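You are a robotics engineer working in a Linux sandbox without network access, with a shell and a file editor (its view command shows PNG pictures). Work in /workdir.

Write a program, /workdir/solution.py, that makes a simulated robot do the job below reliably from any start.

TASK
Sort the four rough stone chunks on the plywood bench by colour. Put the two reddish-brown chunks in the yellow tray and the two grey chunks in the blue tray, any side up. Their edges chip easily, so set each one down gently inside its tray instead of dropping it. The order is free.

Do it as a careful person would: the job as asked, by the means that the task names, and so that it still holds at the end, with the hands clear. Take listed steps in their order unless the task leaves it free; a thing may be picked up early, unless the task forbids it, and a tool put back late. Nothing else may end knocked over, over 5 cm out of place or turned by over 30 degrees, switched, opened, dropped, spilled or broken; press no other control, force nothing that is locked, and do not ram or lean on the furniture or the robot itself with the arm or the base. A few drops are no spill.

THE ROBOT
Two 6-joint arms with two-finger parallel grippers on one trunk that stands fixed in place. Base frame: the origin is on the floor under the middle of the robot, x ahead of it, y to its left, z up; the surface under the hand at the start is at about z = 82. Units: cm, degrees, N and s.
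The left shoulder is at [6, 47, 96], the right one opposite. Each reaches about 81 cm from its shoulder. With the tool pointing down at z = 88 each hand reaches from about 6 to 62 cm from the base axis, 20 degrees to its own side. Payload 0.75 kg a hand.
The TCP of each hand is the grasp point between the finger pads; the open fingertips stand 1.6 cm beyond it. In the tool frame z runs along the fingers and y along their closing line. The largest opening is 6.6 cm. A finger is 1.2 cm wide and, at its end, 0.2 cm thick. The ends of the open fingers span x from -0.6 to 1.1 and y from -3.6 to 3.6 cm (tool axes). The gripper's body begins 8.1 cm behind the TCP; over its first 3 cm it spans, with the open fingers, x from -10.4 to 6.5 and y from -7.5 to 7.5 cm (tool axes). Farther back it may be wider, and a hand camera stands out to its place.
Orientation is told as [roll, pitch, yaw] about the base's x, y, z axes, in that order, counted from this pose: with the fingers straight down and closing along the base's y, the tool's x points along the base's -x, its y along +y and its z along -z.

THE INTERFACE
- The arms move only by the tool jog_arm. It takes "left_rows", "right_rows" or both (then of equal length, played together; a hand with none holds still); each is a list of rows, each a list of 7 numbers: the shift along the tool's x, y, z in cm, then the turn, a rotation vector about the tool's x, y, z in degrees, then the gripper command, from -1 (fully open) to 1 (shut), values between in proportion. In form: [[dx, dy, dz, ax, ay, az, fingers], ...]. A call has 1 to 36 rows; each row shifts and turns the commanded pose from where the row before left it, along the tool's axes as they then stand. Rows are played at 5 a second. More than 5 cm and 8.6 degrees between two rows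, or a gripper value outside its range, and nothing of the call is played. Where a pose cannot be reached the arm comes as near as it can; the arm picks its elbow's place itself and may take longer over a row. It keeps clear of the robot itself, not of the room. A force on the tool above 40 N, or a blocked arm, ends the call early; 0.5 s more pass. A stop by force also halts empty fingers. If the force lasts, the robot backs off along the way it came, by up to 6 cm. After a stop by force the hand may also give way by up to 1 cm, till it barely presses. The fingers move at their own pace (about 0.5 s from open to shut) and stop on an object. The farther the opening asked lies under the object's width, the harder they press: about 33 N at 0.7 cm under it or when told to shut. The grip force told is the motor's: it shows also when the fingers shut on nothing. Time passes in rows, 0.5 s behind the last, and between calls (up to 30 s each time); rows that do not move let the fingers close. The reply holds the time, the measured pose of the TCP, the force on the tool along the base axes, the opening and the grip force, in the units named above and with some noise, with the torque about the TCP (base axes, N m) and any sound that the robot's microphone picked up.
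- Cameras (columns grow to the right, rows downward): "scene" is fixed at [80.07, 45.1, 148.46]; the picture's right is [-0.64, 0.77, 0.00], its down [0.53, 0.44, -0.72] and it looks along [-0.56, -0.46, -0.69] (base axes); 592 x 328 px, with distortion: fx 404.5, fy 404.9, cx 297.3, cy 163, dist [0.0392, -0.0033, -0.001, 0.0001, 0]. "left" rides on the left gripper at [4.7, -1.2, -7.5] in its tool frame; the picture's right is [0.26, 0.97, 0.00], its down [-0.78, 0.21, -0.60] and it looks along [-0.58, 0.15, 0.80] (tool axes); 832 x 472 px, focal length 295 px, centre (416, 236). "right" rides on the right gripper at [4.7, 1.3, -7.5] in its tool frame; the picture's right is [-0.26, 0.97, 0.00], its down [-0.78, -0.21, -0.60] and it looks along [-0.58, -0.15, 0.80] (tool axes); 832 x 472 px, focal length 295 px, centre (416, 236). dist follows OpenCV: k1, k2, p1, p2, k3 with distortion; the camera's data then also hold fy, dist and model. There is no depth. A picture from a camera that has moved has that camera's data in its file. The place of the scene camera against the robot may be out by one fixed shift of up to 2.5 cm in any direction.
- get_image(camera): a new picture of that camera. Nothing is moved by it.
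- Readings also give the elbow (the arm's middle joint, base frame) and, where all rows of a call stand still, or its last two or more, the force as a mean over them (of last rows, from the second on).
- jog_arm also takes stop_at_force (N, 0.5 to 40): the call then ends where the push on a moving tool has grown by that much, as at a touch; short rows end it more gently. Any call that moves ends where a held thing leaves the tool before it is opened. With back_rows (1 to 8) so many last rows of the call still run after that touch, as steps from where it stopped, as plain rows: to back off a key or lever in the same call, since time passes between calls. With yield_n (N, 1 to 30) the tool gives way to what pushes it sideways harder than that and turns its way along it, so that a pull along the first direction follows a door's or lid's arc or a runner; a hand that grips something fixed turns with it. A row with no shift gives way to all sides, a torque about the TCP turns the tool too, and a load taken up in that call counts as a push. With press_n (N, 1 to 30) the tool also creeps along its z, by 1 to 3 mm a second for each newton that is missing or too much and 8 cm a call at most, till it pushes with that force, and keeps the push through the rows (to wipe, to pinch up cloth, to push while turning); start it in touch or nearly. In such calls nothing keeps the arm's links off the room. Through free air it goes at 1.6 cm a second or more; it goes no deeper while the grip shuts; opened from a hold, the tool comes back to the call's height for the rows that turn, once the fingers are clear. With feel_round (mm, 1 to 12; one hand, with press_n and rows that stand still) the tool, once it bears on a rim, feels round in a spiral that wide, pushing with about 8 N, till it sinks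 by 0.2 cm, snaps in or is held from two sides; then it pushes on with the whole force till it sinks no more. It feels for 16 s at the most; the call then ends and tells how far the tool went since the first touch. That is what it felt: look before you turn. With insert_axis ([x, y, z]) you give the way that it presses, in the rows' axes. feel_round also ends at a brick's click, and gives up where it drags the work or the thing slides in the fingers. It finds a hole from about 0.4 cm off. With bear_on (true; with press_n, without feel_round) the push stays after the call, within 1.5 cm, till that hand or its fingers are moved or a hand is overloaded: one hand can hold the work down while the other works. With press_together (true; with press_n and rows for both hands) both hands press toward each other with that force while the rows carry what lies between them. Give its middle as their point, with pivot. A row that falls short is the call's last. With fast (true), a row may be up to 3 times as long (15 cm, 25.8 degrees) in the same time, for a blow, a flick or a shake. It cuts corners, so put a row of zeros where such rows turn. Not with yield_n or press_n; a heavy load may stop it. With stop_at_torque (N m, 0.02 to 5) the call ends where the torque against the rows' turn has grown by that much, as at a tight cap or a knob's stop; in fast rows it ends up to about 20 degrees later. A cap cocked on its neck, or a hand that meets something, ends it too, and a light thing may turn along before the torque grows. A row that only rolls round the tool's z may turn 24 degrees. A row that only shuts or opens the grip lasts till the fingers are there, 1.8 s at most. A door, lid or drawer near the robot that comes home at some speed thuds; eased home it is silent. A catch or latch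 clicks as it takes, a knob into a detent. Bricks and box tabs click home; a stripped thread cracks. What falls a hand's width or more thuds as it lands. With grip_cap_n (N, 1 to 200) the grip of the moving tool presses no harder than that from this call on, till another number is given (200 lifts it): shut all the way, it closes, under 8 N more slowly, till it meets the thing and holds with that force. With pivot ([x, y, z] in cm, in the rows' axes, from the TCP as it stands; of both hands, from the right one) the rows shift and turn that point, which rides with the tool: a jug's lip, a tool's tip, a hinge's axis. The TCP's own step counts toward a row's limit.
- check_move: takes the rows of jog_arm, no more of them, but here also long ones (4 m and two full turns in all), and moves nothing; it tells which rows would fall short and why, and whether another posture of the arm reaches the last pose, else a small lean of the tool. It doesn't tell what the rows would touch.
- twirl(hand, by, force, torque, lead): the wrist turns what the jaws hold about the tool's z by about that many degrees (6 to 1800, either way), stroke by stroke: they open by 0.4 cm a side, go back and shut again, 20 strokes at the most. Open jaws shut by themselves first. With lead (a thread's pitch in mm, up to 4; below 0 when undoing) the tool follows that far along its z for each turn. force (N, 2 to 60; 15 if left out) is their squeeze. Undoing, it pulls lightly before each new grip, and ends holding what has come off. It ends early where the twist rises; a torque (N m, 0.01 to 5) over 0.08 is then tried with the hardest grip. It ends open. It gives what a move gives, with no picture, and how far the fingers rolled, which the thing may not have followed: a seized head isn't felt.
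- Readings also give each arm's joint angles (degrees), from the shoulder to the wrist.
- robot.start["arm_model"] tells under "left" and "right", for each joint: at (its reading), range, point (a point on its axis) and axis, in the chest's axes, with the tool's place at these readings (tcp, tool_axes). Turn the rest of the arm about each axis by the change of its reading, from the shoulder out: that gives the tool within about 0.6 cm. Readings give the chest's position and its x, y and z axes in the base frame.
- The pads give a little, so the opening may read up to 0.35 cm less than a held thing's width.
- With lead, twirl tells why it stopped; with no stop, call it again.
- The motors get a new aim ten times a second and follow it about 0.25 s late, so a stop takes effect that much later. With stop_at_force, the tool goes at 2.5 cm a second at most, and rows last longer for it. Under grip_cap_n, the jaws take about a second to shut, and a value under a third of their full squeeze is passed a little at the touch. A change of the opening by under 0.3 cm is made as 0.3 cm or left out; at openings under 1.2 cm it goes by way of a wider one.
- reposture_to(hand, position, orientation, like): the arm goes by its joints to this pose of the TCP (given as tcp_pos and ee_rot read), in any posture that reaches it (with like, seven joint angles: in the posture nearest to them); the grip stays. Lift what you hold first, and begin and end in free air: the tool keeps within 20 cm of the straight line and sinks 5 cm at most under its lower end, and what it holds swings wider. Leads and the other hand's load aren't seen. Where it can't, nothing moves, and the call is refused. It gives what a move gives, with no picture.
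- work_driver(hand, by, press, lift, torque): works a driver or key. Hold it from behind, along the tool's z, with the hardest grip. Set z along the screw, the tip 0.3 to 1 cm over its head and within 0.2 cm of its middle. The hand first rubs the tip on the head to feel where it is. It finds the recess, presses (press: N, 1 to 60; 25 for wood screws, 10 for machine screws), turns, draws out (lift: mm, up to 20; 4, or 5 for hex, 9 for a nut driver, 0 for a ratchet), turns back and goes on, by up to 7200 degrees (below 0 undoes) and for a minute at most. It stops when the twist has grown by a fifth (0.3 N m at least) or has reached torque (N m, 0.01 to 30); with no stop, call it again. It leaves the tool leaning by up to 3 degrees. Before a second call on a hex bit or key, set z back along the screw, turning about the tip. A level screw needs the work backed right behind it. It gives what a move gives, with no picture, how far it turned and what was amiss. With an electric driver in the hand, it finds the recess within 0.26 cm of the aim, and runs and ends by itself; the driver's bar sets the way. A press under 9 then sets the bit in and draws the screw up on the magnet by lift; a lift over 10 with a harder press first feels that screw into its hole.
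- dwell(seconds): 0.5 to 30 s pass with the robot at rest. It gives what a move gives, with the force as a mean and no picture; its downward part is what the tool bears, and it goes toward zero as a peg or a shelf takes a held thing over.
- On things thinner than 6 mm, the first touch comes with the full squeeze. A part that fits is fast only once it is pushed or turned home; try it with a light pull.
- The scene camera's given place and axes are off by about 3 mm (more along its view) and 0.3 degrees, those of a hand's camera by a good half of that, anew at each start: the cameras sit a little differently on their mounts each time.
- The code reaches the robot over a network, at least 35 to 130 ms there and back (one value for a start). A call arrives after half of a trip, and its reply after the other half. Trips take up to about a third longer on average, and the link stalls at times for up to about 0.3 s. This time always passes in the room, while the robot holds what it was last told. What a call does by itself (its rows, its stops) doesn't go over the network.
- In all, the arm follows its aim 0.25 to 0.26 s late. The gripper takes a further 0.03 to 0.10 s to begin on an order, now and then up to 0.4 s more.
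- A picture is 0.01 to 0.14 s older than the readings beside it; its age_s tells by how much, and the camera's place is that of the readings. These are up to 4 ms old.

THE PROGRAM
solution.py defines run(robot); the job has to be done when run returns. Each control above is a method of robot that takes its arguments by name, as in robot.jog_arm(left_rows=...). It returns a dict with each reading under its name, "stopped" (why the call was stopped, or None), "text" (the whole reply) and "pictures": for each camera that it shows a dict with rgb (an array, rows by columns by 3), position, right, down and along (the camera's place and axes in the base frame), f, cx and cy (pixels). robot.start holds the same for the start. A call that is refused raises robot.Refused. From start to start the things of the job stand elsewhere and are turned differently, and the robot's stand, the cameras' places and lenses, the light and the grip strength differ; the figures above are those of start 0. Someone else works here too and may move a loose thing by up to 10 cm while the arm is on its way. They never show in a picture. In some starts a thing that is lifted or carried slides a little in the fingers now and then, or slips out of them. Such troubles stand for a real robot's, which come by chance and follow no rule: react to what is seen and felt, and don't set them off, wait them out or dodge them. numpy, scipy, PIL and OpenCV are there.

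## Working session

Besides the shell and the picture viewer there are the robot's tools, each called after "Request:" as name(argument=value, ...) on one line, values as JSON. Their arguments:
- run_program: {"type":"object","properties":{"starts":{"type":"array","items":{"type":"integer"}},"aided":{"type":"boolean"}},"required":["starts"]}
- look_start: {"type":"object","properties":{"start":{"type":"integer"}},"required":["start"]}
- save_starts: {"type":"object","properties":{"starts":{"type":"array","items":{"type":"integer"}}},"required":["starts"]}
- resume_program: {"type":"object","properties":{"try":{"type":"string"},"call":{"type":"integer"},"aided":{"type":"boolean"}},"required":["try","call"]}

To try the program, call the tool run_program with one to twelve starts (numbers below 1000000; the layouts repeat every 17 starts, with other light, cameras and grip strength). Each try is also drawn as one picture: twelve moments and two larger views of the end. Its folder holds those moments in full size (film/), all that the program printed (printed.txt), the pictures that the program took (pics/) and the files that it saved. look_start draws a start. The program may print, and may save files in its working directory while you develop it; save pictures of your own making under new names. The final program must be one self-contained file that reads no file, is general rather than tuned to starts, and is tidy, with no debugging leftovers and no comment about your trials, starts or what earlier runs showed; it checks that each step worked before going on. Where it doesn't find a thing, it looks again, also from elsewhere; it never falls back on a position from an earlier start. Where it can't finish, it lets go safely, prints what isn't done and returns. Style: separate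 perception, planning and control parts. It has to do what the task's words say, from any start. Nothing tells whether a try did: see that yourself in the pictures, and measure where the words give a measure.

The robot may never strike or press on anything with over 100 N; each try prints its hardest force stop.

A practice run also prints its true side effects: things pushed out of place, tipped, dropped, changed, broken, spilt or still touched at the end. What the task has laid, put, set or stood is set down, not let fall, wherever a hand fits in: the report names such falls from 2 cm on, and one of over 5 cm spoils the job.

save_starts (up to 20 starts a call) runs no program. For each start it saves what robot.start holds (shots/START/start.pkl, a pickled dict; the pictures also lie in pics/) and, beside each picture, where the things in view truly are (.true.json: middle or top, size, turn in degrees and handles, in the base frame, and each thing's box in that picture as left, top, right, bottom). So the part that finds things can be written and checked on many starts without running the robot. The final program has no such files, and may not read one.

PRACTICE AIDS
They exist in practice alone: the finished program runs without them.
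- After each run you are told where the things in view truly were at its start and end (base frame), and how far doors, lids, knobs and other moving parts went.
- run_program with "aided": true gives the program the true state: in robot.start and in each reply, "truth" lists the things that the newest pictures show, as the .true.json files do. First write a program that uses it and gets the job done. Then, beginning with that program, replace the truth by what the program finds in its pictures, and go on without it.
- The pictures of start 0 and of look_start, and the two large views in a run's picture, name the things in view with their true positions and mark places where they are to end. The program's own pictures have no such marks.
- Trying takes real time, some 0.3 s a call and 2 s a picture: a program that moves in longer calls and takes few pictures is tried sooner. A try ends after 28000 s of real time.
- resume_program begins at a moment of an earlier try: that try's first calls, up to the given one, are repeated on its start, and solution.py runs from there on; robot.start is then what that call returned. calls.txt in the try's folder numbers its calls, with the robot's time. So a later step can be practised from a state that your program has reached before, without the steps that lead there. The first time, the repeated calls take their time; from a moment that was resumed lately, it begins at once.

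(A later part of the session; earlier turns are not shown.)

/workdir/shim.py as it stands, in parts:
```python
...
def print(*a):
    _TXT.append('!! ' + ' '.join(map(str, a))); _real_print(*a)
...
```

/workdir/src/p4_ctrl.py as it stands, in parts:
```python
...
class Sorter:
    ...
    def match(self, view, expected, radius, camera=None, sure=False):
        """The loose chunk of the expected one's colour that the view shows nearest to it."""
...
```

Request:
run_program(starts=[102,104,106,109,111,113])

```text
start 102: the program ran to its end; ended at 404 s after 347 calls; force stops 3, the hardest at 55 N; side effects: none; picture: runs/045_start102/film.png
truly, at the start (base frame, cm): rock sample middle [33.5, 15.9, 83.5], turned 84.0 degrees; parts tray middle [35.7, 28.1, 84.0], turned -89.0 degrees; rock sample middle [35.6, 7.5, 83.5], turned -73.0 degrees; parts tray middle [45.8, -8.1, 84.0], turned -92.0 degrees; rock sample middle [48.8, 28.3, 83.5], turned -149.0 degrees; rock sample middle [47.2, 5.9, 83.5], turned 68.0 degrees; blue servo horn middle [55.4, 36.5, 86.3], turned to -40.0 degrees (shut -80.0, open 80.0); servo middle [55.7, 38.0, 83.8], turned -86.0 degrees; red servo horn middle [56.0, 44.6, 86.3], turned to 50.0 degrees (shut -80.0, open 80.0); battery cell middle [55.7, -12.0, 85.2], turned -70.0 degrees; circuit board middle [55.9, 20.0, 82.8], turned -92.0 degrees; circuit board middle [55.9, 0.0, 82.8], turned -89.0 degrees; servo middle [55.7, 46.0, 83.8], turned -96.0 degrees; circuit board middle [55.9, 10.0, 82.8], turned -90.0 degrees; servo tester dial middle [70.0, 29.0, 88.2], turned to 0.0 degrees (shut 0.0, open 120.0); board programmer flash key middle [69.2, -2.5, 86.5], slid to -0.0 (shut 0.0, open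 0.3)
truly, at the end (base frame, cm): rock sample middle [32.8, 32.0, 83.7], turned 83.0 degrees; parts tray middle [36.1, 27.6, 84.0], turned -90.0 degrees; rock sample middle [45.3, -4.8, 83.9], turned 37.0 degrees; parts tray middle [45.4, -8.3, 84.0], turned -91.0 degrees; rock sample middle [36.0, 24.6, 83.9], turned -172.0 degrees; rock sample middle [45.3, -11.1, 83.9], turned 95.0 degrees; blue servo horn middle [55.4, 36.5, 86.3], turned to -40.0 degrees (shut -80.0, open 80.0); red servo horn middle [56.0, 44.6, 86.3], turned to 50.0 degrees (shut -80.0, open 80.0); servo middle [55.7, 46.0, 83.8], turned -96.0 degrees; servo middle [55.7, 38.0, 83.8], turned -86.0 degrees; battery cell middle [55.7, -30.0, 85.2], turned -70.0 degrees; soldering station switch middle [53.8, -59.0, 86.0], turned to -0.0 degrees (shut 0.0, open 24.0); iron lead middle [39.7, -67.1, 82.7]; circuit board middle [55.9, 20.0, 82.8], turned -92.0 degrees; soldering station middle [62.0, -64.0, 87.5], turned -90.0 degrees; encoder test rig zero key middle [73.3, -46.0, 99.5], slid to -0.0 (shut 0.0, open 0.3)
truly, parts that move: blue servo horn turns from -80 (shut) to 80 (open) degrees: -40 at the start, -40 to -40 on the way, -40 at the end; red servo horn turns from -80 (shut) to 80 (open) degrees: 50 at the start, 50 to 50 on the way, 50 at the end; servo tester dial turns from 0 (shut) to 120 (open) degrees: 0 at the start, 0 to 0 on the way, 0 at the end; board programmer flash key slides from 0 (shut) to 3 (open) mm: -0 at the start, -0 to -0 on the way, -0 at the end; cell tester contact arm turns from 0 (shut) to 110 (open) degrees: 110 at the start, 110 to 110 on the way, 110 at the end; cell tester test key slides from 0 (shut) to 3 (open) mm: -0 at the start, -0 to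 -0 on the way, -0 at the end; board programmer firmware dial turns from 0 (shut) to 120 (open) degrees: 0 at the start, 0 to 0 on the way, 0 at the end; board programmer safety lid turns from 0 (shut) to 100 (open) degrees: -0 at the start, -0 to -0 on the way, -0 at the end
INJECT drop red over yellow [35.17 24.42]
the chunk slipped out of the fingers (injected)
INJECT drop red over yellow [37.59 32.84]
the chunk slipped out of the fingers (injected)
a finger came down on something
the chunk slipped out of the fingers
INJECT drop grey over blue [ 47.98 -11.68]
the chunk slipped out of the fingers (injected)
INJECT drop grey over blue [ 44.1  -11.19]
the chunk slipped out of the fingers (injected)
a finger came down on something
a finger came down on something
Done: 2 of 2 red chunks are known to lie in the yellow tray.
Done: 2 of 2 grey chunks are known to lie in the blue tray.
Not done: a red chunk fell into its tray and could not be taken up again to be set down.

start 104: the program ran to its end; ended at 325 s after 288 calls; force stops 0; side effects: rock was dropped, not set down; rock was dropped, not set down; rock was dropped, not set down; picture: runs/045_start104/film.png
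truly, at the start (base frame, cm): rock sample middle [38.9, 11.1, 83.5], turned -128.0 degrees; parts tray middle [43.6, 32.3, 84.0], turned -58.0 degrees; rock sample middle [34.5, -3.0, 83.5], turned 153.0 degrees; parts tray middle [41.6, -23.9, 84.0], turned -19.0 degrees; rock sample middle [48.4, 12.3, 83.5], turned 96.0 degrees; rock sample middle [43.7, 3.7, 83.5], turned 170.0 degrees; battery cell middle [55.0, -17.0, 85.2], turned -70.0 degrees; blue servo horn middle [54.7, 31.5, 86.3], turned to -40.0 degrees (shut -80.0, open 80.0); circuit board middle [55.2, -5.0, 82.8], turned -89.0 degrees; circuit board middle [55.2, 15.0, 82.8], turned -92.0 degrees; servo middle [55.0, 33.0, 83.8], turned -86.0 degrees; circuit board middle [55.2, 5.0, 82.8], turned -90.0 degrees; servo middle [55.0, 41.0, 83.8], turned -96.0 degrees; servo tester dial middle [70.0, 24.0, 88.2], turned to 0.0 degrees (shut 0.0, open 120.0); battery cell middle [55.0, -35.0, 85.2], turned -70.0 degrees; board programmer flash key middle [69.2, -7.5, 86.5], slid to -0.0 (shut 0.0, open 0.3)
truly, at the end (base frame, cm): rock sample middle [41.0, 34.8, 84.4], turned -56.0 degrees; parts tray middle [42.9, 32.2, 84.0], turned -55.0 degrees; rock sample middle [37.5, -24.7, 83.9], turned 152.0 degrees; parts tray middle [41.8, -23.6, 84.0], turned -18.0 degrees; rock sample middle [45.2, 29.1, 83.9], turned 154.0 degrees; rock sample middle [45.3, -23.1, 83.9], turned -169.0 degrees; red servo horn middle [55.3, 39.6, 86.3], turned to 50.0 degrees (shut -80.0, open 80.0); battery cell middle [55.0, -35.0, 85.2], turned -70.0 degrees; servo middle [55.0, 41.0, 83.8], turned -96.0 degrees; blue servo horn middle [54.7, 31.5, 86.3], turned to -40.0 degrees (shut -80.0, open 80.0);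 servo middle [55.0, 33.0, 83.8], turned -86.0 degrees; soldering station switch middle [53.8, -64.0, 86.0], turned to -0.0 degrees (shut 0.0, open 24.0); iron lead middle [39.7, -72.1, 82.7]; battery cell middle [55.0, -17.0, 85.2], turned -70.0 degrees; circuit board middle [55.2, 15.0, 82.8], turned -92.0 degrees; encoder test rig zero key middle [73.3, -51.0, 99.5], slid to -0.0 (shut 0.0, open 0.3)
truly, parts that move: blue servo horn turns from -80 (shut) to 80 (open) degrees: -40 at the start, -40 to -40 on the way, -40 at the end; servo tester dial turns from 0 (shut) to 120 (open) degrees: 0 at the start, 0 to 0 on the way, 0 at the end; board programmer flash key slides from 0 (shut) to 3 (open) mm: -0 at the start, -0 to -0 on the way, -0 at the end; cell tester contact arm turns from 0 (shut) to 110 (open) degrees: 110 at the start, 110 to 110 on the way, 110 at the end; cell tester test key slides from 0 (shut) to 3 (open) mm: -0 at the start, -0 to -0 on the way, -0 at the end; soldering station heat dial turns from 0 (shut) to 120 (open) degrees: 0 at the start, 0 to 0 on the way, 0 at the end; board programmer safety lid turns from 0 (shut) to 100 (open) degrees: -0 at the start, -0 to -0 on the way, -0 at the end; red servo horn turns from -80 (shut) to 80 (open) degrees: 50 at the start, 50 to 50 on the way, 50 at the end
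INJECT drop grey over blue [ 36.91 -24.64]
the chunk slipped out of the fingers (injected)
a finger came down on something
INJECT drop red over yellow [47.38 29.81]
the chunk slipped out of the fingers (injected)
INJECT drop red over yellow [43.15 36.48]
the chunk slipped out of the fingers (injected)
a finger came down on something
the chunk is not between the fingers
Done: 2 of 2 red chunks are known to lie in the yellow tray.
Done: 2 of 2 grey chunks are known to lie in the blue tray.
Not done: a grey chunk fell into its tray and could not be taken up again to be set down.

start 106: the program ran to its end; ended at 342 s after 311 calls; force stops 0; side effects: rock was dropped, not set down; picture: runs/045_start106/film.png
truly, at the start (base frame, cm): rock sample middle [33.3, -1.6, 83.5], turned -101.0 degrees; parts tray middle [46.6, 25.9, 84.0], turned -82.0 degrees; rock sample middle [35.8, -9.4, 83.5], turned 58.0 degrees; parts tray middle [42.8, -24.4, 84.0], turned -120.0 degrees; rock sample middle [40.6, 13.2, 83.5], turned 148.0 degrees; rock sample middle [45.1, -9.7, 83.5], turned -151.0 degrees; circuit board middle [59.2, 8.3, 82.8], turned -92.0 degrees; blue servo horn middle [58.7, 24.8, 86.3], turned to -40.0 degrees (shut -80.0, open 80.0); circuit board middle [59.2, -1.7, 82.8], turned -90.0 degrees; servo middle [59.0, 26.3, 83.8], turned -86.0 degrees; red servo horn middle [59.3, 32.9, 86.3], turned to 50.0 degrees (shut -80.0, open 80.0); servo middle [59.0, 34.3, 83.8], turned -96.0 degrees; circuit board middle [59.2, -11.7, 82.8], turned -89.0 degrees; servo tester dial middle [70.0, 19.0, 88.2], turned to 0.0 degrees (shut 0.0, open 120.0); battery cell middle [59.0, -23.7, 85.2], turned -70.0 degrees; board programmer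 safety lid middle [71.3, -0.2, 87.6], turned to -0.0 degrees (shut 0.0, open 100.0)
truly, at the end (base frame, cm): rock sample middle [46.1, 29.7, 83.9], turned -54.0 degrees; parts tray middle [46.4, 26.3, 84.0], turned -86.0 degrees; rock sample middle [44.3, -20.6, 83.9], turned -6.0 degrees; parts tray middle [43.4, -23.9, 84.0], turned -120.0 degrees; rock sample middle [46.7, 23.4, 83.9], turned -10.0 degrees; rock sample middle [42.2, -26.3, 83.9], turned -135.0 degrees; battery cell middle [59.0, -41.7, 85.2], turned -70.0 degrees; red servo horn middle [59.3, 32.9, 86.3], turned to 50.0 degrees (shut -80.0, open 80.0); servo middle [59.0, 34.3, 83.8], turned -96.0 degrees; blue servo horn middle [58.7, 24.8, 86.3], turned to -40.0 degrees (shut -80.0, open 80.0); servo middle [59.0, 26.3, 83.8], turned -86.0 degrees; battery cell middle [59.0, -23.7, 85.2], turned -70.0 degrees; soldering station switch middle [53.8, -69.0, 86.0], turned to -0.0 degrees (shut 0.0, open 24.0); iron lead middle [39.7, -77.1, 82.7]
truly, parts that move: blue servo horn turns from -80 (shut) to 80 (open) degrees: -40 at the start, -40 to -40 on the way, -40 at the end; red servo horn turns from -80 (shut) to 80 (open) degrees: 50 at the start, 50 to 50 on the way, 50 at the end; servo tester dial turns from 0 (shut) to 120 (open) degrees: 0 at the start, 0 to 0 on the way, 0 at the end; board programmer safety lid turns from 0 (shut) to 100 (open) degrees: -0 at the start, -0 to -0 on the way, -0 at the end; soldering station switch turns from 0 (shut) to 24 (open) degrees: -0 at the start, -0 to -0 on the way, -0 at the end; cell tester contact arm turns from 0 (shut) to 110 (open) degrees: 110 at the start, 110 to 110 on the way, 110 at the end; cell tester test key slides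 from 0 (shut) to 3 (open) mm: -0 at the start, -0 to -0 on the way, -0 at the end; board programmer flash key slides from 0 (shut) to 3 (open) mm: -0 at the start, -0 to -0 on the way, -0 at the end
the chunk is no longer where it was
INJECT drop grey over blue [ 39.73 -25.63]
the chunk slipped out of the fingers (injected)
INJECT drop red over yellow [48.85 22.76]
the chunk slipped out of the fingers (injected)
the chunk slipped out of the fingers
INJECT drop red over yellow [47.58 30.22]
the chunk slipped out of the fingers (injected)
INJECT drop grey over blue [ 39.32 -26.04]
the chunk slipped out of the fingers (injected)
Done: 2 of 2 red chunks are known to lie in the yellow tray.
Done: 2 of 2 grey chunks are known to lie in the blue tray.

start 109: the program ran to its end; ended at 305 s after 262 calls; force stops 0; side effects: rock was dropped, not set down; picture: runs/045_start109/film.png
truly, at the start (base frame, cm): rock sample middle [42.5, 15.6, 83.5], turned 33.0 degrees; parts tray middle [39.6, 29.8, 84.0], turned 122.0 degrees; rock sample middle [34.8, 3.6, 83.5], turned -140.0 degrees; parts tray middle [39.2, -24.6, 84.0], turned 5.0 degrees; rock sample middle [34.0, 11.9, 83.5], turned -132.0 degrees; rock sample middle [47.0, -6.6, 83.5], turned -136.0 degrees; blue servo horn middle [54.9, 26.5, 86.3], turned to -40.0 degrees (shut -80.0, open 80.0); battery cell middle [55.2, -22.0, 85.2], turned -70.0 degrees; servo middle [55.2, 28.0, 83.8], turned -86.0 degrees; red servo horn middle [55.5, 34.6, 86.3], turned to 50.0 degrees (shut -80.0, open 80.0); circuit board middle [55.4, -10.0, 82.8], turned -89.0 degrees; servo middle [55.2, 36.0, 83.8], turned -96.0 degrees; circuit board middle [55.4, 0.0, 82.8], turned -90.0 degrees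; circuit board middle [55.4, 10.0, 82.8], turned -92.0 degrees; battery cell middle [55.2, -40.0, 85.2], turned -70.0 degrees; servo tester dial middle [70.0, 19.0, 88.2], turned to 0.0 degrees (shut 0.0, open 120.0)
truly, at the end (base frame, cm): rock sample middle [38.3, 29.7, 83.9], turned -20.0 degrees; parts tray middle [38.9, 28.3, 84.0], turned 115.0 degrees; rock sample middle [43.9, -20.5, 83.9], turned -65.0 degrees; parts tray middle [39.9, -23.4, 84.0], turned 12.0 degrees; rock sample middle [38.9, 23.5, 83.9], turned -141.0 degrees; rock sample middle [37.9, -23.7, 84.0], turned 169.0 degrees; battery cell middle [55.2, -40.0, 85.2], turned -70.0 degrees; red servo horn middle [55.5, 34.6, 86.3], turned to 50.0 degrees (shut -80.0, open 80.0); servo middle [55.2, 36.0, 83.8], turned -96.0 degrees; blue servo horn middle [54.9, 26.5, 86.3], turned to -40.0 degrees (shut -80.0, open 80.0); servo middle [55.2, 28.0, 83.8], turned -86.0 degrees; battery cell middle [55.2, -22.0, 85.2], turned -70.0 degrees; iron lead middle [39.7, -77.1, 82.7]
truly, parts that move: blue servo horn turns from -80 (shut) to 80 (open) degrees: -40 at the start, -40 to -40 on the way, -40 at the end; red servo horn turns from -80 (shut) to 80 (open) degrees: 50 at the start, 50 to 50 on the way, 50 at the end; servo tester dial turns from 0 (shut) to 120 (open) degrees: 0 at the start, 0 to 0 on the way, 0 at the end; board programmer flash key slides from 0 (shut) to 3 (open) mm: -0 at the start, -0 to -0 on the way, -0 at the end; cell tester test key slides from 0 (shut) to 3 (open) mm: -0 at the start, -0 to -0 on the way, -0 at the end; cell tester contact arm turns from 0 (shut) to 110 (open) degrees: 110 at the start, 110 to 110 on the way, 110 at the end; board programmer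 safety lid turns from 0 (shut) to 100 (open) degrees: -0 at the start, -0 to -0 on the way, -0 at the end; board programmer firmware dial turns from 0 (shut) to 120 (open) degrees: 0 at the start, 0 to 0 on the way, 0 at the end
INJECT drop grey over blue [ 42.57 -22.81]
the chunk slipped out of the fingers (injected)
INJECT drop grey over blue [ 36.34 -19.56]
the chunk slipped out of the fingers (injected)
INJECT drop red over yellow [39.64 25.63]
the chunk slipped out of the fingers (injected)
a finger came down on something
a finger came down on something
a finger came down on something
Done: 2 of 2 red chunks are known to lie in the yellow tray.
Done: 2 of 2 grey chunks are known to lie in the blue tray.
Not done: a red chunk fell into its tray and could not be taken up again to be set down.

start 111: the program ran to its end; ended at 311 s after 285 calls; force stops 0; side effects: rock was dropped, not set down; picture: runs/045_start111/film.png
truly, at the start (base frame, cm): rock sample middle [35.2, 8.6, 83.5], turned 22.0 degrees; parts tray middle [37.4, 33.4, 84.0], turned 69.0 degrees; rock sample middle [37.0, 0.8, 83.5], turned -56.0 degrees; parts tray middle [44.3, -18.3, 84.0], turned 80.0 degrees; rock sample middle [46.6, 12.4, 83.5], turned 14.0 degrees; rock sample middle [48.1, 2.3, 83.5], turned -85.0 degrees; circuit board middle [55.6, -5.0, 82.8], turned -89.0 degrees; blue servo horn middle [55.1, 31.5, 86.3], turned to -40.0 degrees (shut -80.0, open 80.0); battery cell middle [55.4, -17.0, 85.2], turned -70.0 degrees; circuit board middle [55.6, 5.0, 82.8], turned -90.0 degrees; servo middle [55.4, 33.0, 83.8], turned -86.0 degrees; red servo horn middle [55.7, 39.6, 86.3], turned to 50.0 degrees (shut -80.0, open 80.0); servo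 middle [55.4, 41.0, 83.8], turned -96.0 degrees; circuit board middle [55.6, 15.0, 82.8], turned -92.0 degrees; board programmer flash key middle [69.2, -7.5, 86.5], slid to -0.0 (shut 0.0, open 0.3); servo tester dial middle [70.0, 24.0, 88.2], turned to 0.0 degrees (shut 0.0, open 120.0)
truly, at the end (base frame, cm): rock sample middle [38.3, 35.7, 83.9], turned -63.0 degrees; parts tray middle [37.1, 32.8, 84.0], turned 68.0 degrees; rock sample middle [44.5, -14.2, 83.9], turned 33.0 degrees; parts tray middle [44.4, -17.7, 84.0], turned 84.0 degrees; rock sample middle [36.1, 29.9, 83.9], turned 9.0 degrees; rock sample middle [44.4, -20.2, 83.9], turned 13.0 degrees; red servo horn middle [55.7, 39.6, 86.3], turned to 50.0 degrees (shut -80.0, open 80.0); servo middle [55.4, 41.0, 83.8], turned -96.0 degrees; blue servo horn middle [55.1, 31.5, 86.3], turned to -40.0 degrees (shut -80.0, open 80.0); battery cell middle [55.4, -35.0, 85.2], turned -70.0 degrees; servo middle [55.4, 33.0, 83.8], turned -86.0 degrees; soldering station switch middle [53.8, -64.0, 86.0], turned to -0.0 degrees (shut 0.0, open 24.0); iron lead middle [39.7, -72.1, 82.7]; battery cell middle [55.4, -17.0, 85.2], turned -70.0 degrees; circuit board middle [55.6, 15.0, 82.8], turned -92.0 degrees; encoder test rig zero key middle [73.3, -51.0, 99.5], slid to -0.0 (shut 0.0, open 0.3)
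truly, parts that move: blue servo horn turns from -80 (shut) to 80 (open) degrees: -40 at the start, -40 to -40 on the way, -40 at the end; red servo horn turns from -80 (shut) to 80 (open) degrees: 50 at the start, 50 to 50 on the way, 50 at the end; board programmer flash key slides from 0 (shut) to 3 (open) mm: -0 at the start, -0 to -0 on the way, -0 at the end; servo tester dial turns from 0 (shut) to 120 (open) degrees: 0 at the start, 0 to 0 on the way, 0 at the end; cell tester contact arm turns from 0 (shut) to 110 (open) degrees: 110 at the start, 110 to 110 on the way, 110 at the end; cell tester test key slides from 0 (shut) to 3 (open) mm: -0 at the start, -0 to -0 on the way, -0 at the end; board programmer safety lid turns from 0 (shut) to 100 (open) degrees: -0 at the start, -0 to -0 on the way, -0 at the end; board programmer firmware dial turns from 0 (shut) to 120 (open) degrees: 0 at the start, 0 to 0 on the way, 0 at the end
INJECT drop grey over blue [ 45.87 -22.39]
the chunk slipped out of the fingers (injected)
INJECT drop red over yellow [37.25 28.93]
the chunk slipped out of the fingers (injected)
INJECT drop red over yellow [37.7  35.96]
the chunk slipped out of the fingers (injected)
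INJECT drop grey over blue [ 41.3  -21.48]
the chunk slipped out of the fingers (injected)
Done: 2 of 2 red chunks are known to lie in the yellow tray.
Done: 2 of 2 grey chunks are known to lie in the blue tray.

start 113: the program ran to its end; ended at 340 s after 282 calls; force stops 0; side effects: rock was dropped, not set down; picture: runs/045_start113/film.png
truly, at the start (base frame, cm): rock sample middle [33.8, 4.0, 83.5], turned 2.0 degrees; parts tray middle [37.9, 18.3, 84.0], turned 65.0 degrees; rock sample middle [37.8, -2.8, 83.5], turned -159.0 degrees; parts tray middle [44.6, -27.3, 84.0], turned 91.0 degrees; rock sample middle [46.6, 3.8, 83.5], turned -140.0 degrees; rock sample middle [45.6, -6.6, 83.5], turned -76.0 degrees; circuit board middle [55.1, 10.0, 82.8], turned -92.0 degrees; blue servo horn middle [54.6, 26.5, 86.3], turned to -40.0 degrees (shut -80.0, open 80.0); circuit board middle [55.1, 0.0, 82.8], turned -90.0 degrees; servo middle [54.9, 28.0, 83.8], turned -86.0 degrees; battery cell middle [54.9, -22.0, 85.2], turned -70.0 degrees; circuit board middle [55.1, -10.0, 82.8], turned -89.0 degrees; servo tester dial middle [70.0, 19.0, 88.2], turned to 0.0 degrees (shut 0.0, open 120.0); battery cell middle [54.9, -40.0, 85.2], turned -70.0 degrees; board programmer safety lid middle [71.3, -0.2, 87.6], turned to -0.0 degrees (shut 0.0, open 100.0)
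truly, at the end (base frame, cm): rock sample middle [36.9, 14.9, 83.9], turned -150.0 degrees; parts tray middle [38.7, 18.0, 84.0], turned 63.0 degrees; rock sample middle [42.1, -23.7, 83.7], turned 155.0 degrees; parts tray middle [43.0, -26.4, 84.0], turned 98.0 degrees; rock sample middle [40.0, 20.9, 83.7], turned 94.0 degrees; rock sample middle [43.0, -29.7, 83.9], turned -78.0 degrees; battery cell middle [54.9, -40.0, 85.2], turned -70.0 degrees; battery cell middle [54.9, -22.0, 85.2], turned -70.0 degrees; soldering station switch middle [53.8, -69.0, 86.0], turned to -0.0 degrees (shut 0.0, open 24.0); iron lead middle [39.7, -77.1, 82.7]
truly, parts that move: blue servo horn turns from -80 (shut) to 80 (open) degrees: -40 at the start, -40 to -40 on the way, -40 at the end; servo tester dial turns from 0 (shut) to 120 (open) degrees: 0 at the start, 0 to 0 on the way, 0 at the end; board programmer safety lid turns from 0 (shut) to 100 (open) degrees: -0 at the start, -0 to -0 on the way, -0 at the end; soldering station switch turns from 0 (shut) to 24 (open) degrees: -0 at the start, -0 to -0 on the way, -0 at the end; cell tester test key slides from 0 (shut) to 3 (open) mm: -0 at the start, -0 to -0 on the way, -0 at the end; cell tester contact arm turns from 0 (shut) to 110 (open) degrees: 110 at the start, 110 to 110 on the way, 110 at the end; board programmer flash key slides from 0 (shut) to 3 (open) mm: -0 at the start, -0 to -0 on the way, -0 at the end; encoder test rig handwheel turns from 0 (shut) to 360 (open) degrees: 0 at the start, 0 to 0 on the way, 0 at the end
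INJECT drop grey over blue [ 42.24 -22.62]
the chunk slipped out of the fingers (injected)
INJECT drop grey over blue [ 44.44 -30.17]
the chunk slipped out of the fingers (injected)
INJECT drop red over yellow [37.51 14.33]
the chunk slipped out of the fingers (injected)
INJECT drop red over yellow [42.14 21.86]
the chunk slipped out of the fingers (injected)
Done: 2 of 2 red chunks are known to lie in the yellow tray.
Done: 2 of 2 grey chunks are known to lie in the blue tray.
```

```bash
cd /workdir && grep -n "stopped\|!!" runs/045_start102/trace.txt | cut -c1-260; echo; grep -n -B22 -A6 -m3 "stopped in row.*force\|force.*exceed\|above 40" runs/045_start102/trace.txt | cut -c1-230 | head -120
```

```text
45:!! INJECT drop red over yellow [35.17 24.42]
49:!! the chunk slipped out of the fingers (injected)
151:!! INJECT drop red over yellow [37.59 32.84]
155:!! the chunk slipped out of the fingers (injected)
180:  111 t127.8 l n1 [32.77, 32.19, 87.59] [1.4, 0.6, -88.2] lag [ 0.48 -0.2   1.99] F [-3.2, 1.0, 2.5] gap 4.48 0.4 stopped in row 1 (left hand): the force on the tool passed its limit at 50 N (the readings are from after the stop); the commanded pose is now
183:!! a finger came down on something
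210:  131 t152.2 r n4 [35.57, 6.16, 86.64] [-1.4, -15.9, 102.3] lag [ 0.2  -0.52 -2.46] F [9.5, 16.0, 3.8] gap 0.0 26.5 stopped in row 4 (right hand): the held thing left the tool; the commanded pose is now the measured one
211:!! the chunk slipped out of the fingers
246:!! INJECT drop grey over blue [ 47.98 -11.68]
250:!! the chunk slipped out of the fingers (injected)
404:!! INJECT drop grey over blue [ 44.1  -11.19]
408:!! the chunk slipped out of the fingers (injected)
503:  325 t370.2 l n1 [33.03, 31.94, 87.63] [2.3, 1.2, -88.1] lag [ 0.6  -0.22  2.03] F [-3.1, 1.1, 2.8] gap 4.48 0.5 stopped in row 1 (left hand): the force on the tool passed its limit at 49 N (the readings are from after the stop); the commanded pose is now
506:!! a finger came down on something
527:  338 t384.8 l n1 [33.31, 31.72, 87.65] [1.8, 1.4, -87.8] lag [ 0.55 -0.25  2.05] F [-3.6, 2.6, -0.5] gap 4.47 0.1 stopped in row 1 (left hand): the force on the tool passed its limit at 55 N (the readings are from after the stop); the commanded pose is no
530:!! a finger came down on something
545:!! Done: 2 of 2 red chunks are known to lie in the yellow tray.
546:!! Done: 2 of 2 grey chunks are known to lie in the blue tray.
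547:!! Not done: a red chunk fell into its tray and could not be taken up again to be set down.

158-  100 pic left
159-     fit_tray -> <yellow [35.44 28.21] 93> skew [-2.2   0.15 -0.  ] doubt 0.37 
160-     chunks -> [<red [35.45 25.18] w1 t1 s0.18 a17>, <grey [48.1   6.17] w1 t0 s0.18 a17>, <grey [36.41  7.09] w1 t0 s0.17 a17>, <red [32.16 32.25] w1 t1 s0.16 a18>, <grey [ 48.22 -35.13] w1 t0 s0.10 a14>] 
161->> move_chunk [<red [32.16 32.25] w1 t1 s0.16 a18>]
162-  101 t117.8 l n9 [28.39, 34.58, 97.83] [0.1, 0.6, -29.5] lag [ 0.12  0.14 -0.17] F [10.7, -5.1, 2.9] gap 6.57 0.1 
163-  102 pic left
164-     chunks -> [<red [35.35 26.1 ] w1 t1 s0.19 a15>, <red [32.56 33.16] w1 t1 s0.16 a14>, <grey [47.67  8.97] w0 t0 s0.16 a13>] 
165-     fit_tray -> <yellow [35.6  28.75] 93> skew [-1.14 -0.83 -0.03] doubt 0.64 
166-     chunks -> [<red [35.69 25.7 ] w1 t1 s0.19 a16>, <grey [48.76  7.68] w0 t0 s0.16 a14>, <red [32.8  32.86] w1 t1 s0.16 a14>] 
167-     plan_grasp -> <grasp yaw -88 p 0.0 r 0 w 3.33 o 4.43> 
168-  103 t121.1 l n9 [32.54, 32.9, 96.95] [0.0, 0.2, -88.0] lag [-0.26  0.24  0.05] F [-4.6, 2.1, 0.5] gap 6.57 0.0 
169-  104 pic left
170-     chunks -> [<red [35.44 26.05] w1 t1 s0.18 a16>, <grey [36.36  9.43] w1 t0 s0.18 a16>, <grey [47.51  8.43] w1 t0 s0.17 a15>, <red [32.18 32.96] w1 t1 s0.16 a19>, <grey [63.03 28.69] w0 t0 s0.13 a17>, <grey [ 45.13 -26.99] 
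171-  105 t122.8 l n4 [32.35, 32.9, 90.12] [0.9, -0.3, -88.1] lag [0.16 0.14 0.52] F [2.2, 0.4, 6.7] gap 6.57 0.1 
172-  106 pic left
173-     chunks -> [<red [35.39 25.96] w1 t1 s0.19 a17>, <grey [36.18  9.58] w1 t0 s0.18 a15>, <red [32.24 32.76] w1 t1 s0.17 a18>, <grey [47.2   7.78] w1 t0 s0.15 a14>, <grey [61.44 -8.71] w0 t0 s0.07 a8>] 
174-     triangulate -> [[-1.53 -0.4 ], [32.28 32.58]] 
175->> feel_down [<[32.29 32.39 84.  ] -88 [1.53 0.4 ]>, [ 0.  0. -1.]]
176-  107 t124.1 l n2 [32.1, 32.58, 89.76] [0.0, 1.5, -88.1] lag [-0.19  0.19  0.16] F [-10.6, 7.0, -1.9] gap 4.47 0.0 
177-  108 t124.9 l n1 [32.41, 32.4, 89.2] [0.5, 1.2, -88.1] lag [0.12 0.01 0.6 ] F [2.4, -1.8, 7.7] gap 4.47 0.1 
178-  109 t125.9 l n1 [32.41, 32.37, 88.14] [0.5, 1.2, -88.1] lag [ 0.12 -0.02  0.54] F [2.4, 0.4, 6.1] gap 4.47 0.1 
179-  110 t126.7 l n1 [32.57, 32.32, 87.59] [0.7, 1.1, -88.1] lag [ 0.28 -0.07  0.99] F [2.1, -0.2, 23.7] gap 4.54 1.9 
180:  111 t127.8 l n1 [32.77, 32.19, 87.59] [1.4, 0.6, -88.2] lag [ 0.48 -0.2   1.99] F [-3.2, 1.0, 2.5] gap 4.48 0.4 stopped in row 1 (left hand): the force on the tool passed its limit at 50 N (the readings are from after the st
181-  112 t128.7 l n1 [32.53, 32.33, 87.69] [0.5, 1.1, -88.1] lag [-0.24  0.14 -0.5 ] F [-4.3, 1.2, -7.4] gap 4.47 0.0 
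182-     feel_down -> True 
183-!! a finger came down on something
184->> move_chunk [<grey [35.84  8.58] w1 t0 s0.18 a17>]
185-  113 t130.1 l n4 [32.5, 32.35, 92.69] [0.2, 1.4, -88.0] lag [-0.27  0.16 -0.81] F [0.1, 1.0, -10.2] gap 4.47 0.1 
186-  114 t133.4 l n13 [30.03, 42.39, 105.38] [0.2, 1.1, -0.3] lag [ 0.05  0.07 -0.59] F [0.4, -1.0, -10.0] gap 6.57 0.0 
--
481-     fit_tray -> <blue [45.76 -7.79] 85> skew [4.64 2.19 0.03] doubt 0.38 
482-     chunks -> [<grey [45.9  -4.05] w1 t1 s0.17 a18>, <grey [ 45.54 -10.73] w1 t1 s0.17 a19>, <red [34.03 38.11] w1 t1 s0.15 a16>, <grey [30.09 -5.36] w0 t0 s0.13 a14>, <red [36.53 30.68] w1 t0 s0.10 a11>] 
483->> move_chunk [<red [32.24 32.76] w1 t1 s0.17 a18>]
484-  314 t358.5 r n13 [30.28, -42.33, 105.64] [1.3, 0.1, 0.2] lag [ 0.3  -0.05 -0.33] F [13.0, 4.1, 4.6] gap 6.59 0.1 
485-  315 t360.2 l n5 [28.42, 34.94, 98.6] [0.3, -0.6, -28.1] lag [0.1  0.05 0.6 ] F [0.5, 0.6, 6.2] gap 6.57 0.1 
486-  316 pic left
487-     chunks -> [<red [35.61 26.  ] w1 t1 s0.18 a16>, <red [32.83 33.04] w1 t1 s0.16 a14>] 
488-     fit_tray -> <yellow [36.05 28.67] 93> skew [-0.93 -1.32 -0.01] doubt 0.69 
489-     chunks -> [<red [36.13 25.62] w1 t1 s0.18 a16>, <red [33.22 32.78] w1 t1 s0.16 a14>] 
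490-     plan_grasp -> <grasp yaw -88 p 0.0 r 0 w 3.33 o 4.43> 
491-  317 t363.5 l n9 [33.05, 32.68, 96.92] [0.0, 0.5, -87.5] lag [-0.18  0.1   0.02] F [-10.6, 6.4, -4.2] gap 6.57 0.1 
492-  318 pic left
493-     chunks -> [<red [35.72 25.89] w1 t1 s0.18 a16>, <grey [46.43 -7.62] w1 t1 s0.17 a17>, <red [32.52 32.85] w1 t1 s0.16 a18>, <grey [ 45.16 -27.13] w1 t0 s0.11 a16>] 
494-  319 t365.2 l n4 [32.92, 32.54, 90.05] [0.6, 0.1, -87.9] lag [ 0.39 -0.11  0.45] F [2.7, -0.6, 6.8] gap 6.57 0.0 
495-  320 pic left
496-     chunks -> [<red [35.65 25.76] w1 t1 s0.18 a17>, <red [32.47 32.59] w1 t1 s0.16 a18>, <grey [46.58 -8.57] w0 t1 s0.14 a13>, <grey [61.34 -6.84] w0 t0 s0.07 a8>] 
497-     triangulate -> [[-1.96  0.38], [32.42 32.36]] 
498->> feel_down [<[32.43 32.16 84.  ] -88 [ 1.96 -0.38]>, [ 0.  0. -1.]]
499-  321 t366.5 l n2 [32.54, 32.22, 89.77] [0.9, 2.0, -87.8] lag [0.11 0.06 0.17] F [-8.8, 7.1, -1.3] gap 4.47 0.1 
500-  322 t367.4 l n1 [32.79, 32.08, 89.17] [1.2, 1.9, -87.9] lag [ 0.36 -0.08  0.57] F [2.1, -0.5, 6.3] gap 4.47 0.0 
501-  323 t368.2 l n1 [32.78, 32.08, 88.1] [1.2, 1.9, -87.9] lag [ 0.35 -0.08  0.5 ] F [2.9, -0.9, 6.6] gap 4.47 0.1 
502-  324 t369.1 l n1 [32.81, 32.1, 87.63] [1.4, 1.8, -88.0] lag [ 0.38 -0.06  1.03] F [2.0, -0.9, 26.3] gap 4.54 2.8 
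503:  325 t370.2 l n1 [33.03, 31.94, 87.63] [2.3, 1.2, -88.1] lag [ 0.6  -0.22  2.03] F [-3.1, 1.1, 2.8] gap 4.48 0.5 stopped in row 1 (left hand): the force on the tool passed its limit at 49 N (the readings are from after the st
504-  326 t371.0 l n1 [32.74, 32.13, 87.65] [1.4, 1.8, -88.1] lag [-0.29  0.19 -0.58] F [-2.1, 0.1, -7.8] gap 4.47 0.2 
505-     feel_down -> True 
506-!! a finger came down on something
507->> move_chunk [<red [32.47 32.59] w1 t1 s0.16 a18>]
508-  327 t372.4 l n4 [32.83, 32.14, 92.58] [1.1, 2.2, -88.1] lag [-0.2   0.2  -0.92] F [-0.6, -0.8, -9.4] gap 4.47 0.0 
509-  328 t374.9 l n9 [28.84, 34.56, 97.74] [0.3, 0.4, -29.0] lag [ 0.29 -0.16 -0.26] F [11.8, -6.9, 1.2] gap 6.57 0.0 
510-  329 pic left
511-     chunks -> [<red [35.9  25.79] w1 t1 s0.19 a16>, <red [33.14 32.84] w1 t1 s0.15 a14>] 
512-     fit_tray -> <yellow [36.21 28.48] 93> skew [-0.91 -0.84  0.  ] doubt 0.65 
513-     chunks -> [<red [36.27 25.43] w1 t1 s0.18 a17>, <red [33.41 32.59] w1 t1 s0.16 a15>] 
514-     plan_grasp -> <grasp yaw -88 p 0.0 r 0 w 3.34 o 4.44> 
515-  330 t378.2 l n9 [33.09, 32.49, 96.91] [-0.3, 0.4, -87.5] lag [-0.32  0.1   0.01] F [-11.2, 5.0, -3.2] gap 6.57 0.0 
516-  331 pic left
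517-     chunks -> [<red [35.93 25.75] w1 t1 s0.18 a16>, <grey [46.35 -7.61] w1 t1 s0.18 a16>, <red [32.75 32.7 ] w1 t1 s0.17 a18>, <grey [ 44.77 -27.33] w1 t0 s0.13 a13>, <grey [62.64 37.4 ] w0 t0 s0.06 a9>] 
518-  332 t379.9 l n4 [33.16, 32.42, 90.16] [0.4, 0.0, -87.7] lag [ 0.4  -0.08  0.56] F [2.1, 0.3, 7.0] gap 6.57 0.1 
519-  333 pic left
520-     chunks -> [<red [35.91 25.62] w1 t1 s0.18 a17>, <grey [46.59 -8.62] w0 t1 s0.17 a12>, <red [32.75 32.42] w1 t1 s0.16 a18>, <grey [61.69 -7.2 ] w0 t0 s0.08 a9>] 
521-     triangulate -> [[-2.14  0.03], [32.75 32.17]] 
522->> feel_down [<[32.76 31.97 84.  ] -88 [ 2.14 -0.03]>, [ 0.  0. -1.]]
523-  334 t381.2 l n2 [32.77, 32.1, 89.68] [0.4, 2.0, -87.5] lag [0.01 0.13 0.08] F [-8.8, 5.2, -1.4] gap 4.47 0.0 
524-  335 t382.0 l n1 [33.13, 31.88, 89.06] [1.0, 1.9, -87.5] lag [ 0.37 -0.09  0.46] F [2.3, -1.0, 6.8] gap 4.47 0.1 
525-  336 t382.9 l n1 [33.05, 31.91, 88.08] [0.8, 1.9, -87.6] lag [ 0.29 -0.06  0.48] F [2.6, -0.9, 6.6] gap 4.47 0.1 
526-  337 t383.7 l n1 [33.15, 31.87, 87.58] [1.1, 1.9, -87.6] lag [ 0.39 -0.1   0.98] F [1.7, 0.6, 29.8] gap 4.56 3.2 
527:  338 t384.8 l n1 [33.31, 31.72, 87.65] [1.8, 1.4, -87.8] lag [ 0.55 -0.25  2.05] F [-3.6, 2.6, -0.5] gap 4.47 0.1 stopped in row 1 (left hand): the force on the tool passed its limit at 55 N (the readings are from after the s
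528-  339 t385.6 l n1 [33.1, 31.9, 87.66] [1.2, 1.8, -87.7] lag [-0.21  0.18 -0.59] F [-4.5, 1.9, -6.7] gap 4.47 0.1 
529-     feel_down -> True 
530-!! a finger came down on something
531->> inspect_tray [grey]
532-  340 t387.1 l n4 [33.01, 31.94, 92.56] [0.7, 2.3, -87.7] lag [-0.3   0.22 -0.94] F [0.3, 0.3, -9.7] gap 4.47 0.1 
533-  341 t390.3 l n13 [30.01, 42.3, 105.41] [0.1, 1.0, -0.4] lag [ 0.03 -0.02 -0.56] F [0.9, -1.5, -8.2] gap 6.57 0.1 
```

```bash
cd /workdir && for r in 111 113 106; do echo "== $r"; grep -E "^!!|>> (move_chunk|put_in_tray|put_on_bench)|feel_down ->" runs/045_start$r/trace.txt | cut -c1-120 | sed 's/\[\., //' ; done
cat > t_force.py <<'EOF'
import glob,re,numpy as np
rows=[]
for f in sorted(glob.glob('runs/*/trace.txt')):
    if int(f[5:8])<19: continue
    L=open(f).read().split('\n'); i=0
    while i<len(L):
        if L[i].startswith('>> feel_down'):
            j=i+1; seq=[]
            while j<len(L) and 'feel_down ->' not in L[j] and not L[j].startswith(('>>','!!')):
                m=re.match(r'\s+\d+ t\S+ [lr] n(\d+) \[(.*?)\] \[.*?\] lag \[(.*?)\] F \[(.*?)\]',L[j])
                if m and m[1]=='1': seq.append((float(m[2].split(',')[2]),float(m[3].split()[2]),float(m[4].split(',')[2])))
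                j+=1
            for k,s in enumerate(seq):
                later=min([q[0] for q in seq[k:]])
                rows.append((f,s[0],s[1],s[2],s[0]-later))
            i=j
        else: i+=1
free=[r for r in rows if r[4]>0.6]
F=np.array([r[3] for r in free]); print(len(F),np.percentile(F,[50,90,99,99.9,100]))
for r in sorted(free,key=lambda r:-r[3])[:25]: print(r)
end=np.array([r[3] for r in rows]); print('all',np.percentile(end,[90,99,99.9,100]))
EOF
python3 t_force.py
```

```text
== 111
>> move_chunk [<grey [36.75  1.43] w1 t0 s0.11 a12>]
     feel_down -> False 
!! INJECT drop grey over blue [ 45.87 -22.39]
!! the chunk slipped out of the fingers (injected)
>> move_chunk [<grey [ 46.32 -19.24] w1 t1 s0.18 a18>]
     feel_down -> False 
>> put_in_tray <grey [ 46.66 -19.42] w1 t1 s0.17 a18>, <grasp yaw -2 p 0.0 r 0 w 4.84 o 6.60>, 1.83]
     feel_down -> True 
>> move_chunk [<red [45.85 11.87] w1 t0 s0.18 a16>]
     feel_down -> False 
!! INJECT drop red over yellow [37.25 28.93]
!! the chunk slipped out of the fingers (injected)
>> move_chunk [<red [35.63 27.61] w1 t1 s0.17 a18>]
     feel_down -> False 
>> put_in_tray <red [35.96 27.96] w1 t1 s0.17 a17>, <grasp yaw -116 p 0.0 r 0 w 4.93 o 6.03>, 1.96]
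     feel_down -> True 
>> move_chunk [<red [35.37  7.55] w1 t0 s0.18 a17>]
     feel_down -> False 
!! INJECT drop red over yellow [37.7  35.96]
!! the chunk slipped out of the fingers (injected)
>> move_chunk [<red [35.91 35.29] w1 t1 s0.13 a19>]
     feel_down -> False 
>> put_in_tray <red [36.97 35.62] w1 t1 s0.18 a15>, <grasp yaw -20 p 0.0 r 0 w 4.52 o 5.62>, 1.97]
     feel_down -> True 
>> move_chunk [<grey [48.57  1.36] w1 t0 s0.18 a19>]
     feel_down -> False 
!! INJECT drop grey over blue [ 41.3  -21.48]
!! the chunk slipped out of the fingers (injected)
>> move_chunk [<grey [ 42.41 -18.51] w1 t1 s0.15 a19>]
     feel_down -> False 
>> put_in_tray <grey [ 43.3  -19.03] w1 t1 s0.16 a19>, <grasp yaw 31 p 0.0 r 0 w 4.97 o 6.60>, 1.88]
     feel_down -> True 
!! Done: 2 of 2 red chunks are known to lie in the yellow tray.
!! Done: 2 of 2 grey chunks are known to lie in the blue tray.
== 113
>> move_chunk [<grey [39.44 -1.07] w1 t0 s0.14 a15>]
     feel_down -> False 
!! INJECT drop grey over blue [ 42.24 -22.62]
!! the chunk slipped out of the fingers (injected)
>> move_chunk [<grey [ 39.85 -24.85] w0 t1 s0.16 a19>]
     feel_down -> False 
>> put_in_tray <grey [ 40.98 -25.15] w1 t1 s0.17 a17>, <grasp yaw 14 p 0.0 r 0 w 5.21 o 6.60>, 1.90]
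     feel_down -> True 
>> move_chunk [<grey [45.64 -5.98] w1 t0 s0.18 a16>]
     feel_down -> False 
!! INJECT drop grey over blue [ 44.44 -30.17]
!! the chunk slipped out of the fingers (injected)
>> move_chunk [<grey [ 43.27 -29.43] w1 t1 s0.17 a18>]
     feel_down -> False 
>> put_in_tray <grey [ 44.76 -29.37] w1 t1 s0.16 a19>, <grasp yaw 96 p 0.0 r 0 w 4.47 o 5.57>, 1.96]
     feel_down -> True 
>> move_chunk [<red [36.03  5.89] w1 t0 s0.15 a17>]
     feel_down -> False 
!! INJECT drop red over yellow [37.51 14.33]
!! the chunk slipped out of the fingers (injected)
>> move_chunk [<red [36.91 14.54] w1 t1 s0.18 a16>]
     feel_down -> False 
>> put_in_tray <red [37.09 14.73] w1 t1 s0.18 a16>, <grasp yaw 38 p 0.0 r 0 w 4.63 o 5.73>, 1.84]
     feel_down -> True 
>> move_chunk [<red [45.68  5.42] w1 t0 s0.19 a16>]
     feel_down -> False 
!! INJECT drop red over yellow [42.14 21.86]
!! the chunk slipped out of the fingers (injected)
>> move_chunk [<red [41.68 18.35] w1 t1 s0.18 a17>]
     feel_down -> False 
>> put_in_tray <red [41.87 18.7 ] w1 t1 s0.18 a17>, <grasp yaw -20 p 0.0 r 0 w 4.78 o 6.60>, 1.98]
     feel_down -> True 
!! Done: 2 of 2 red chunks are known to lie in the yellow tray.
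!! Done: 2 of 2 grey chunks are known to lie in the blue tray.
== 106
>> move_chunk [<grey [44.82 -8.04] w1 t0 s0.12 a13>]
!! the chunk is no longer where it was
>> move_chunk [<grey [35.52 -7.43] w1 t0 s0.12 a15>]
     feel_down -> False 
!! INJECT drop grey over blue [ 39.73 -25.63]
!! the chunk slipped out of the fingers (injected)
>> move_chunk [<grey [ 39.69 -25.57] w1 t1 s0.16 a19>]
     feel_down -> False 
>> put_in_tray <grey [ 39.71 -25.24] w1 t1 s0.17 a19>, <grasp yaw 123 p 0.0 r 0 w 5.09 o 6.19>, 1.99]
     feel_down -> True 
>> move_chunk [<red [42.07 12.98] w1 t0 s0.17 a17>]
     feel_down -> False 
!! INJECT drop red over yellow [48.85 22.76]
!! the chunk slipped out of the fingers (injected)
>> move_chunk [<red [46.7  23.98] w1 t1 s0.18 a16>]
     feel_down -> False 
>> put_in_tray <red [46.46 24.43] w1 t1 s0.18 a16>, <grasp yaw -23 p 0.0 r 0 w 4.05 o 5.15>, 1.95]
!! the chunk slipped out of the fingers
>> move_chunk [<red [47.6  27.71] w1 t1 s0.18 a16>]
     feel_down -> False 
>> put_in_tray <red [47.46 27.85] w1 t1 s0.18 a16>, <grasp yaw 11 p 0.0 r 0 w 5.02 o 6.60>, 1.81]
     feel_down -> True 
>> move_chunk [<red [33.8  -2.24] w1 t0 s0.18 a15>]
     feel_down -> False 
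!! INJECT drop red over yellow [47.58 30.22]
!! the chunk slipped out of the fingers (injected)
>> move_chunk [<red [47.5  29.49] w1 t1 s0.18 a15>]
     feel_down -> False 
>> put_in_tray <red [47.45 29.83] w1 t1 s0.18 a15>, <grasp yaw -136 p 0.0 r 0 w 4.22 o 5.32>, 1.85]
     feel_down -> True 
>> move_chunk [<grey [49.32 -5.7 ] w1 t0 s0.17 a17>]
     feel_down -> False 
!! INJECT drop grey over blue [ 39.32 -26.04]
!! the chunk slipped out of the fingers (injected)
>> move_chunk [<grey [ 41.09 -25.69] w1 t1 s0.18 a19>]
     feel_down -> False 
>> put_in_tray <grey [ 41.09 -25.6 ] w1 t1 s0.17 a18>, <grasp yaw 25 p 0.0 r 0 w 4.54 o 5.64>, 1.94]
     feel_down -> True 
!! Done: 2 of 2 red chunks are known to lie in the yellow tray.
!! Done: 2 of 2 grey chunks are known to lie in the blue tray.
1585 [ 5.6    6.6    7.7   13.424 17.3  ]
('runs/045_start109/trace.txt', 86.03, 1.43, 17.3, 1.5799999999999983)
('runs/045_start109/trace.txt', 87.04, 1.44, 14.3, 1.0600000000000023)
('runs/045_start106/trace.txt', 85.77, 1.02, 12.8, 1.3299999999999983)
('runs/045_start109/trace.txt', 86.83, 1.23, 11.3, 2.3799999999999955)
('runs/042_start30610/trace.txt', 86.28, 0.68, 10.1, 1.9099999999999966)
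('runs/045_start106/trace.txt', 85.84, 1.17, 9.8, 1.5200000000000102)
('runs/045_start111/trace.txt', 85.63, 0.9, 9.8, 1.2399999999999949)
('runs/045_start104/trace.txt', 85.04, 1.14, 9.7, 0.8200000000000074)
('runs/045_start104/trace.txt', 85.89, 1.29, 8.7, 1.6700000000000017)
('runs/042_start30610/trace.txt', 85.02, 0.65, 8.5, 0.6499999999999915)
('runs/045_start104/trace.txt', 86.63, 1.03, 8.4, 2.4099999999999966)
('runs/045_start104/trace.txt', 85.09, 0.84, 8.1, 0.7700000000000102)
('runs/039_start109/trace.txt', 90.77, 0.77, 7.8, 6.560000000000002)
('runs/039_start113/trace.txt', 85.96, 0.76, 7.8, 2.319999999999993)
('runs/045_start113/trace.txt', 85.96, 0.76, 7.8, 2.019999999999996)
('runs/040_start111/trace.txt', 87.24, 0.53, 7.7, 1.2999999999999972)
('runs/045_start102/trace.txt', 89.2, 0.6, 7.7, 1.6099999999999994)
('runs/045_start109/trace.txt', 87.3, 0.7, 7.7, 3.1599999999999966)
('runs/039_start109/trace.txt', 87.99, 0.79, 7.6, 4.030000000000001)
('runs/039_start115/trace.txt', 85.35, 0.65, 7.5, 0.9499999999999886)
('runs/040_start111/trace.txt', 90.0, 0.5, 7.5, 4.060000000000002)
('runs/040_start118/trace.txt', 91.0, 0.5, 7.5, 5.299999999999997)
('runs/045_start111/trace.txt', 87.2, 0.6, 7.5, 2.7900000000000063)
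('runs/045_start113/trace.txt', 88.25, 0.65, 7.5, 3.8599999999999994)
('runs/031_start10224/trace.txt', 88.04, 0.84, 7.4, 3.960000000000008)
all [ 8.67   18.917  26.4668 29.8   ]
```

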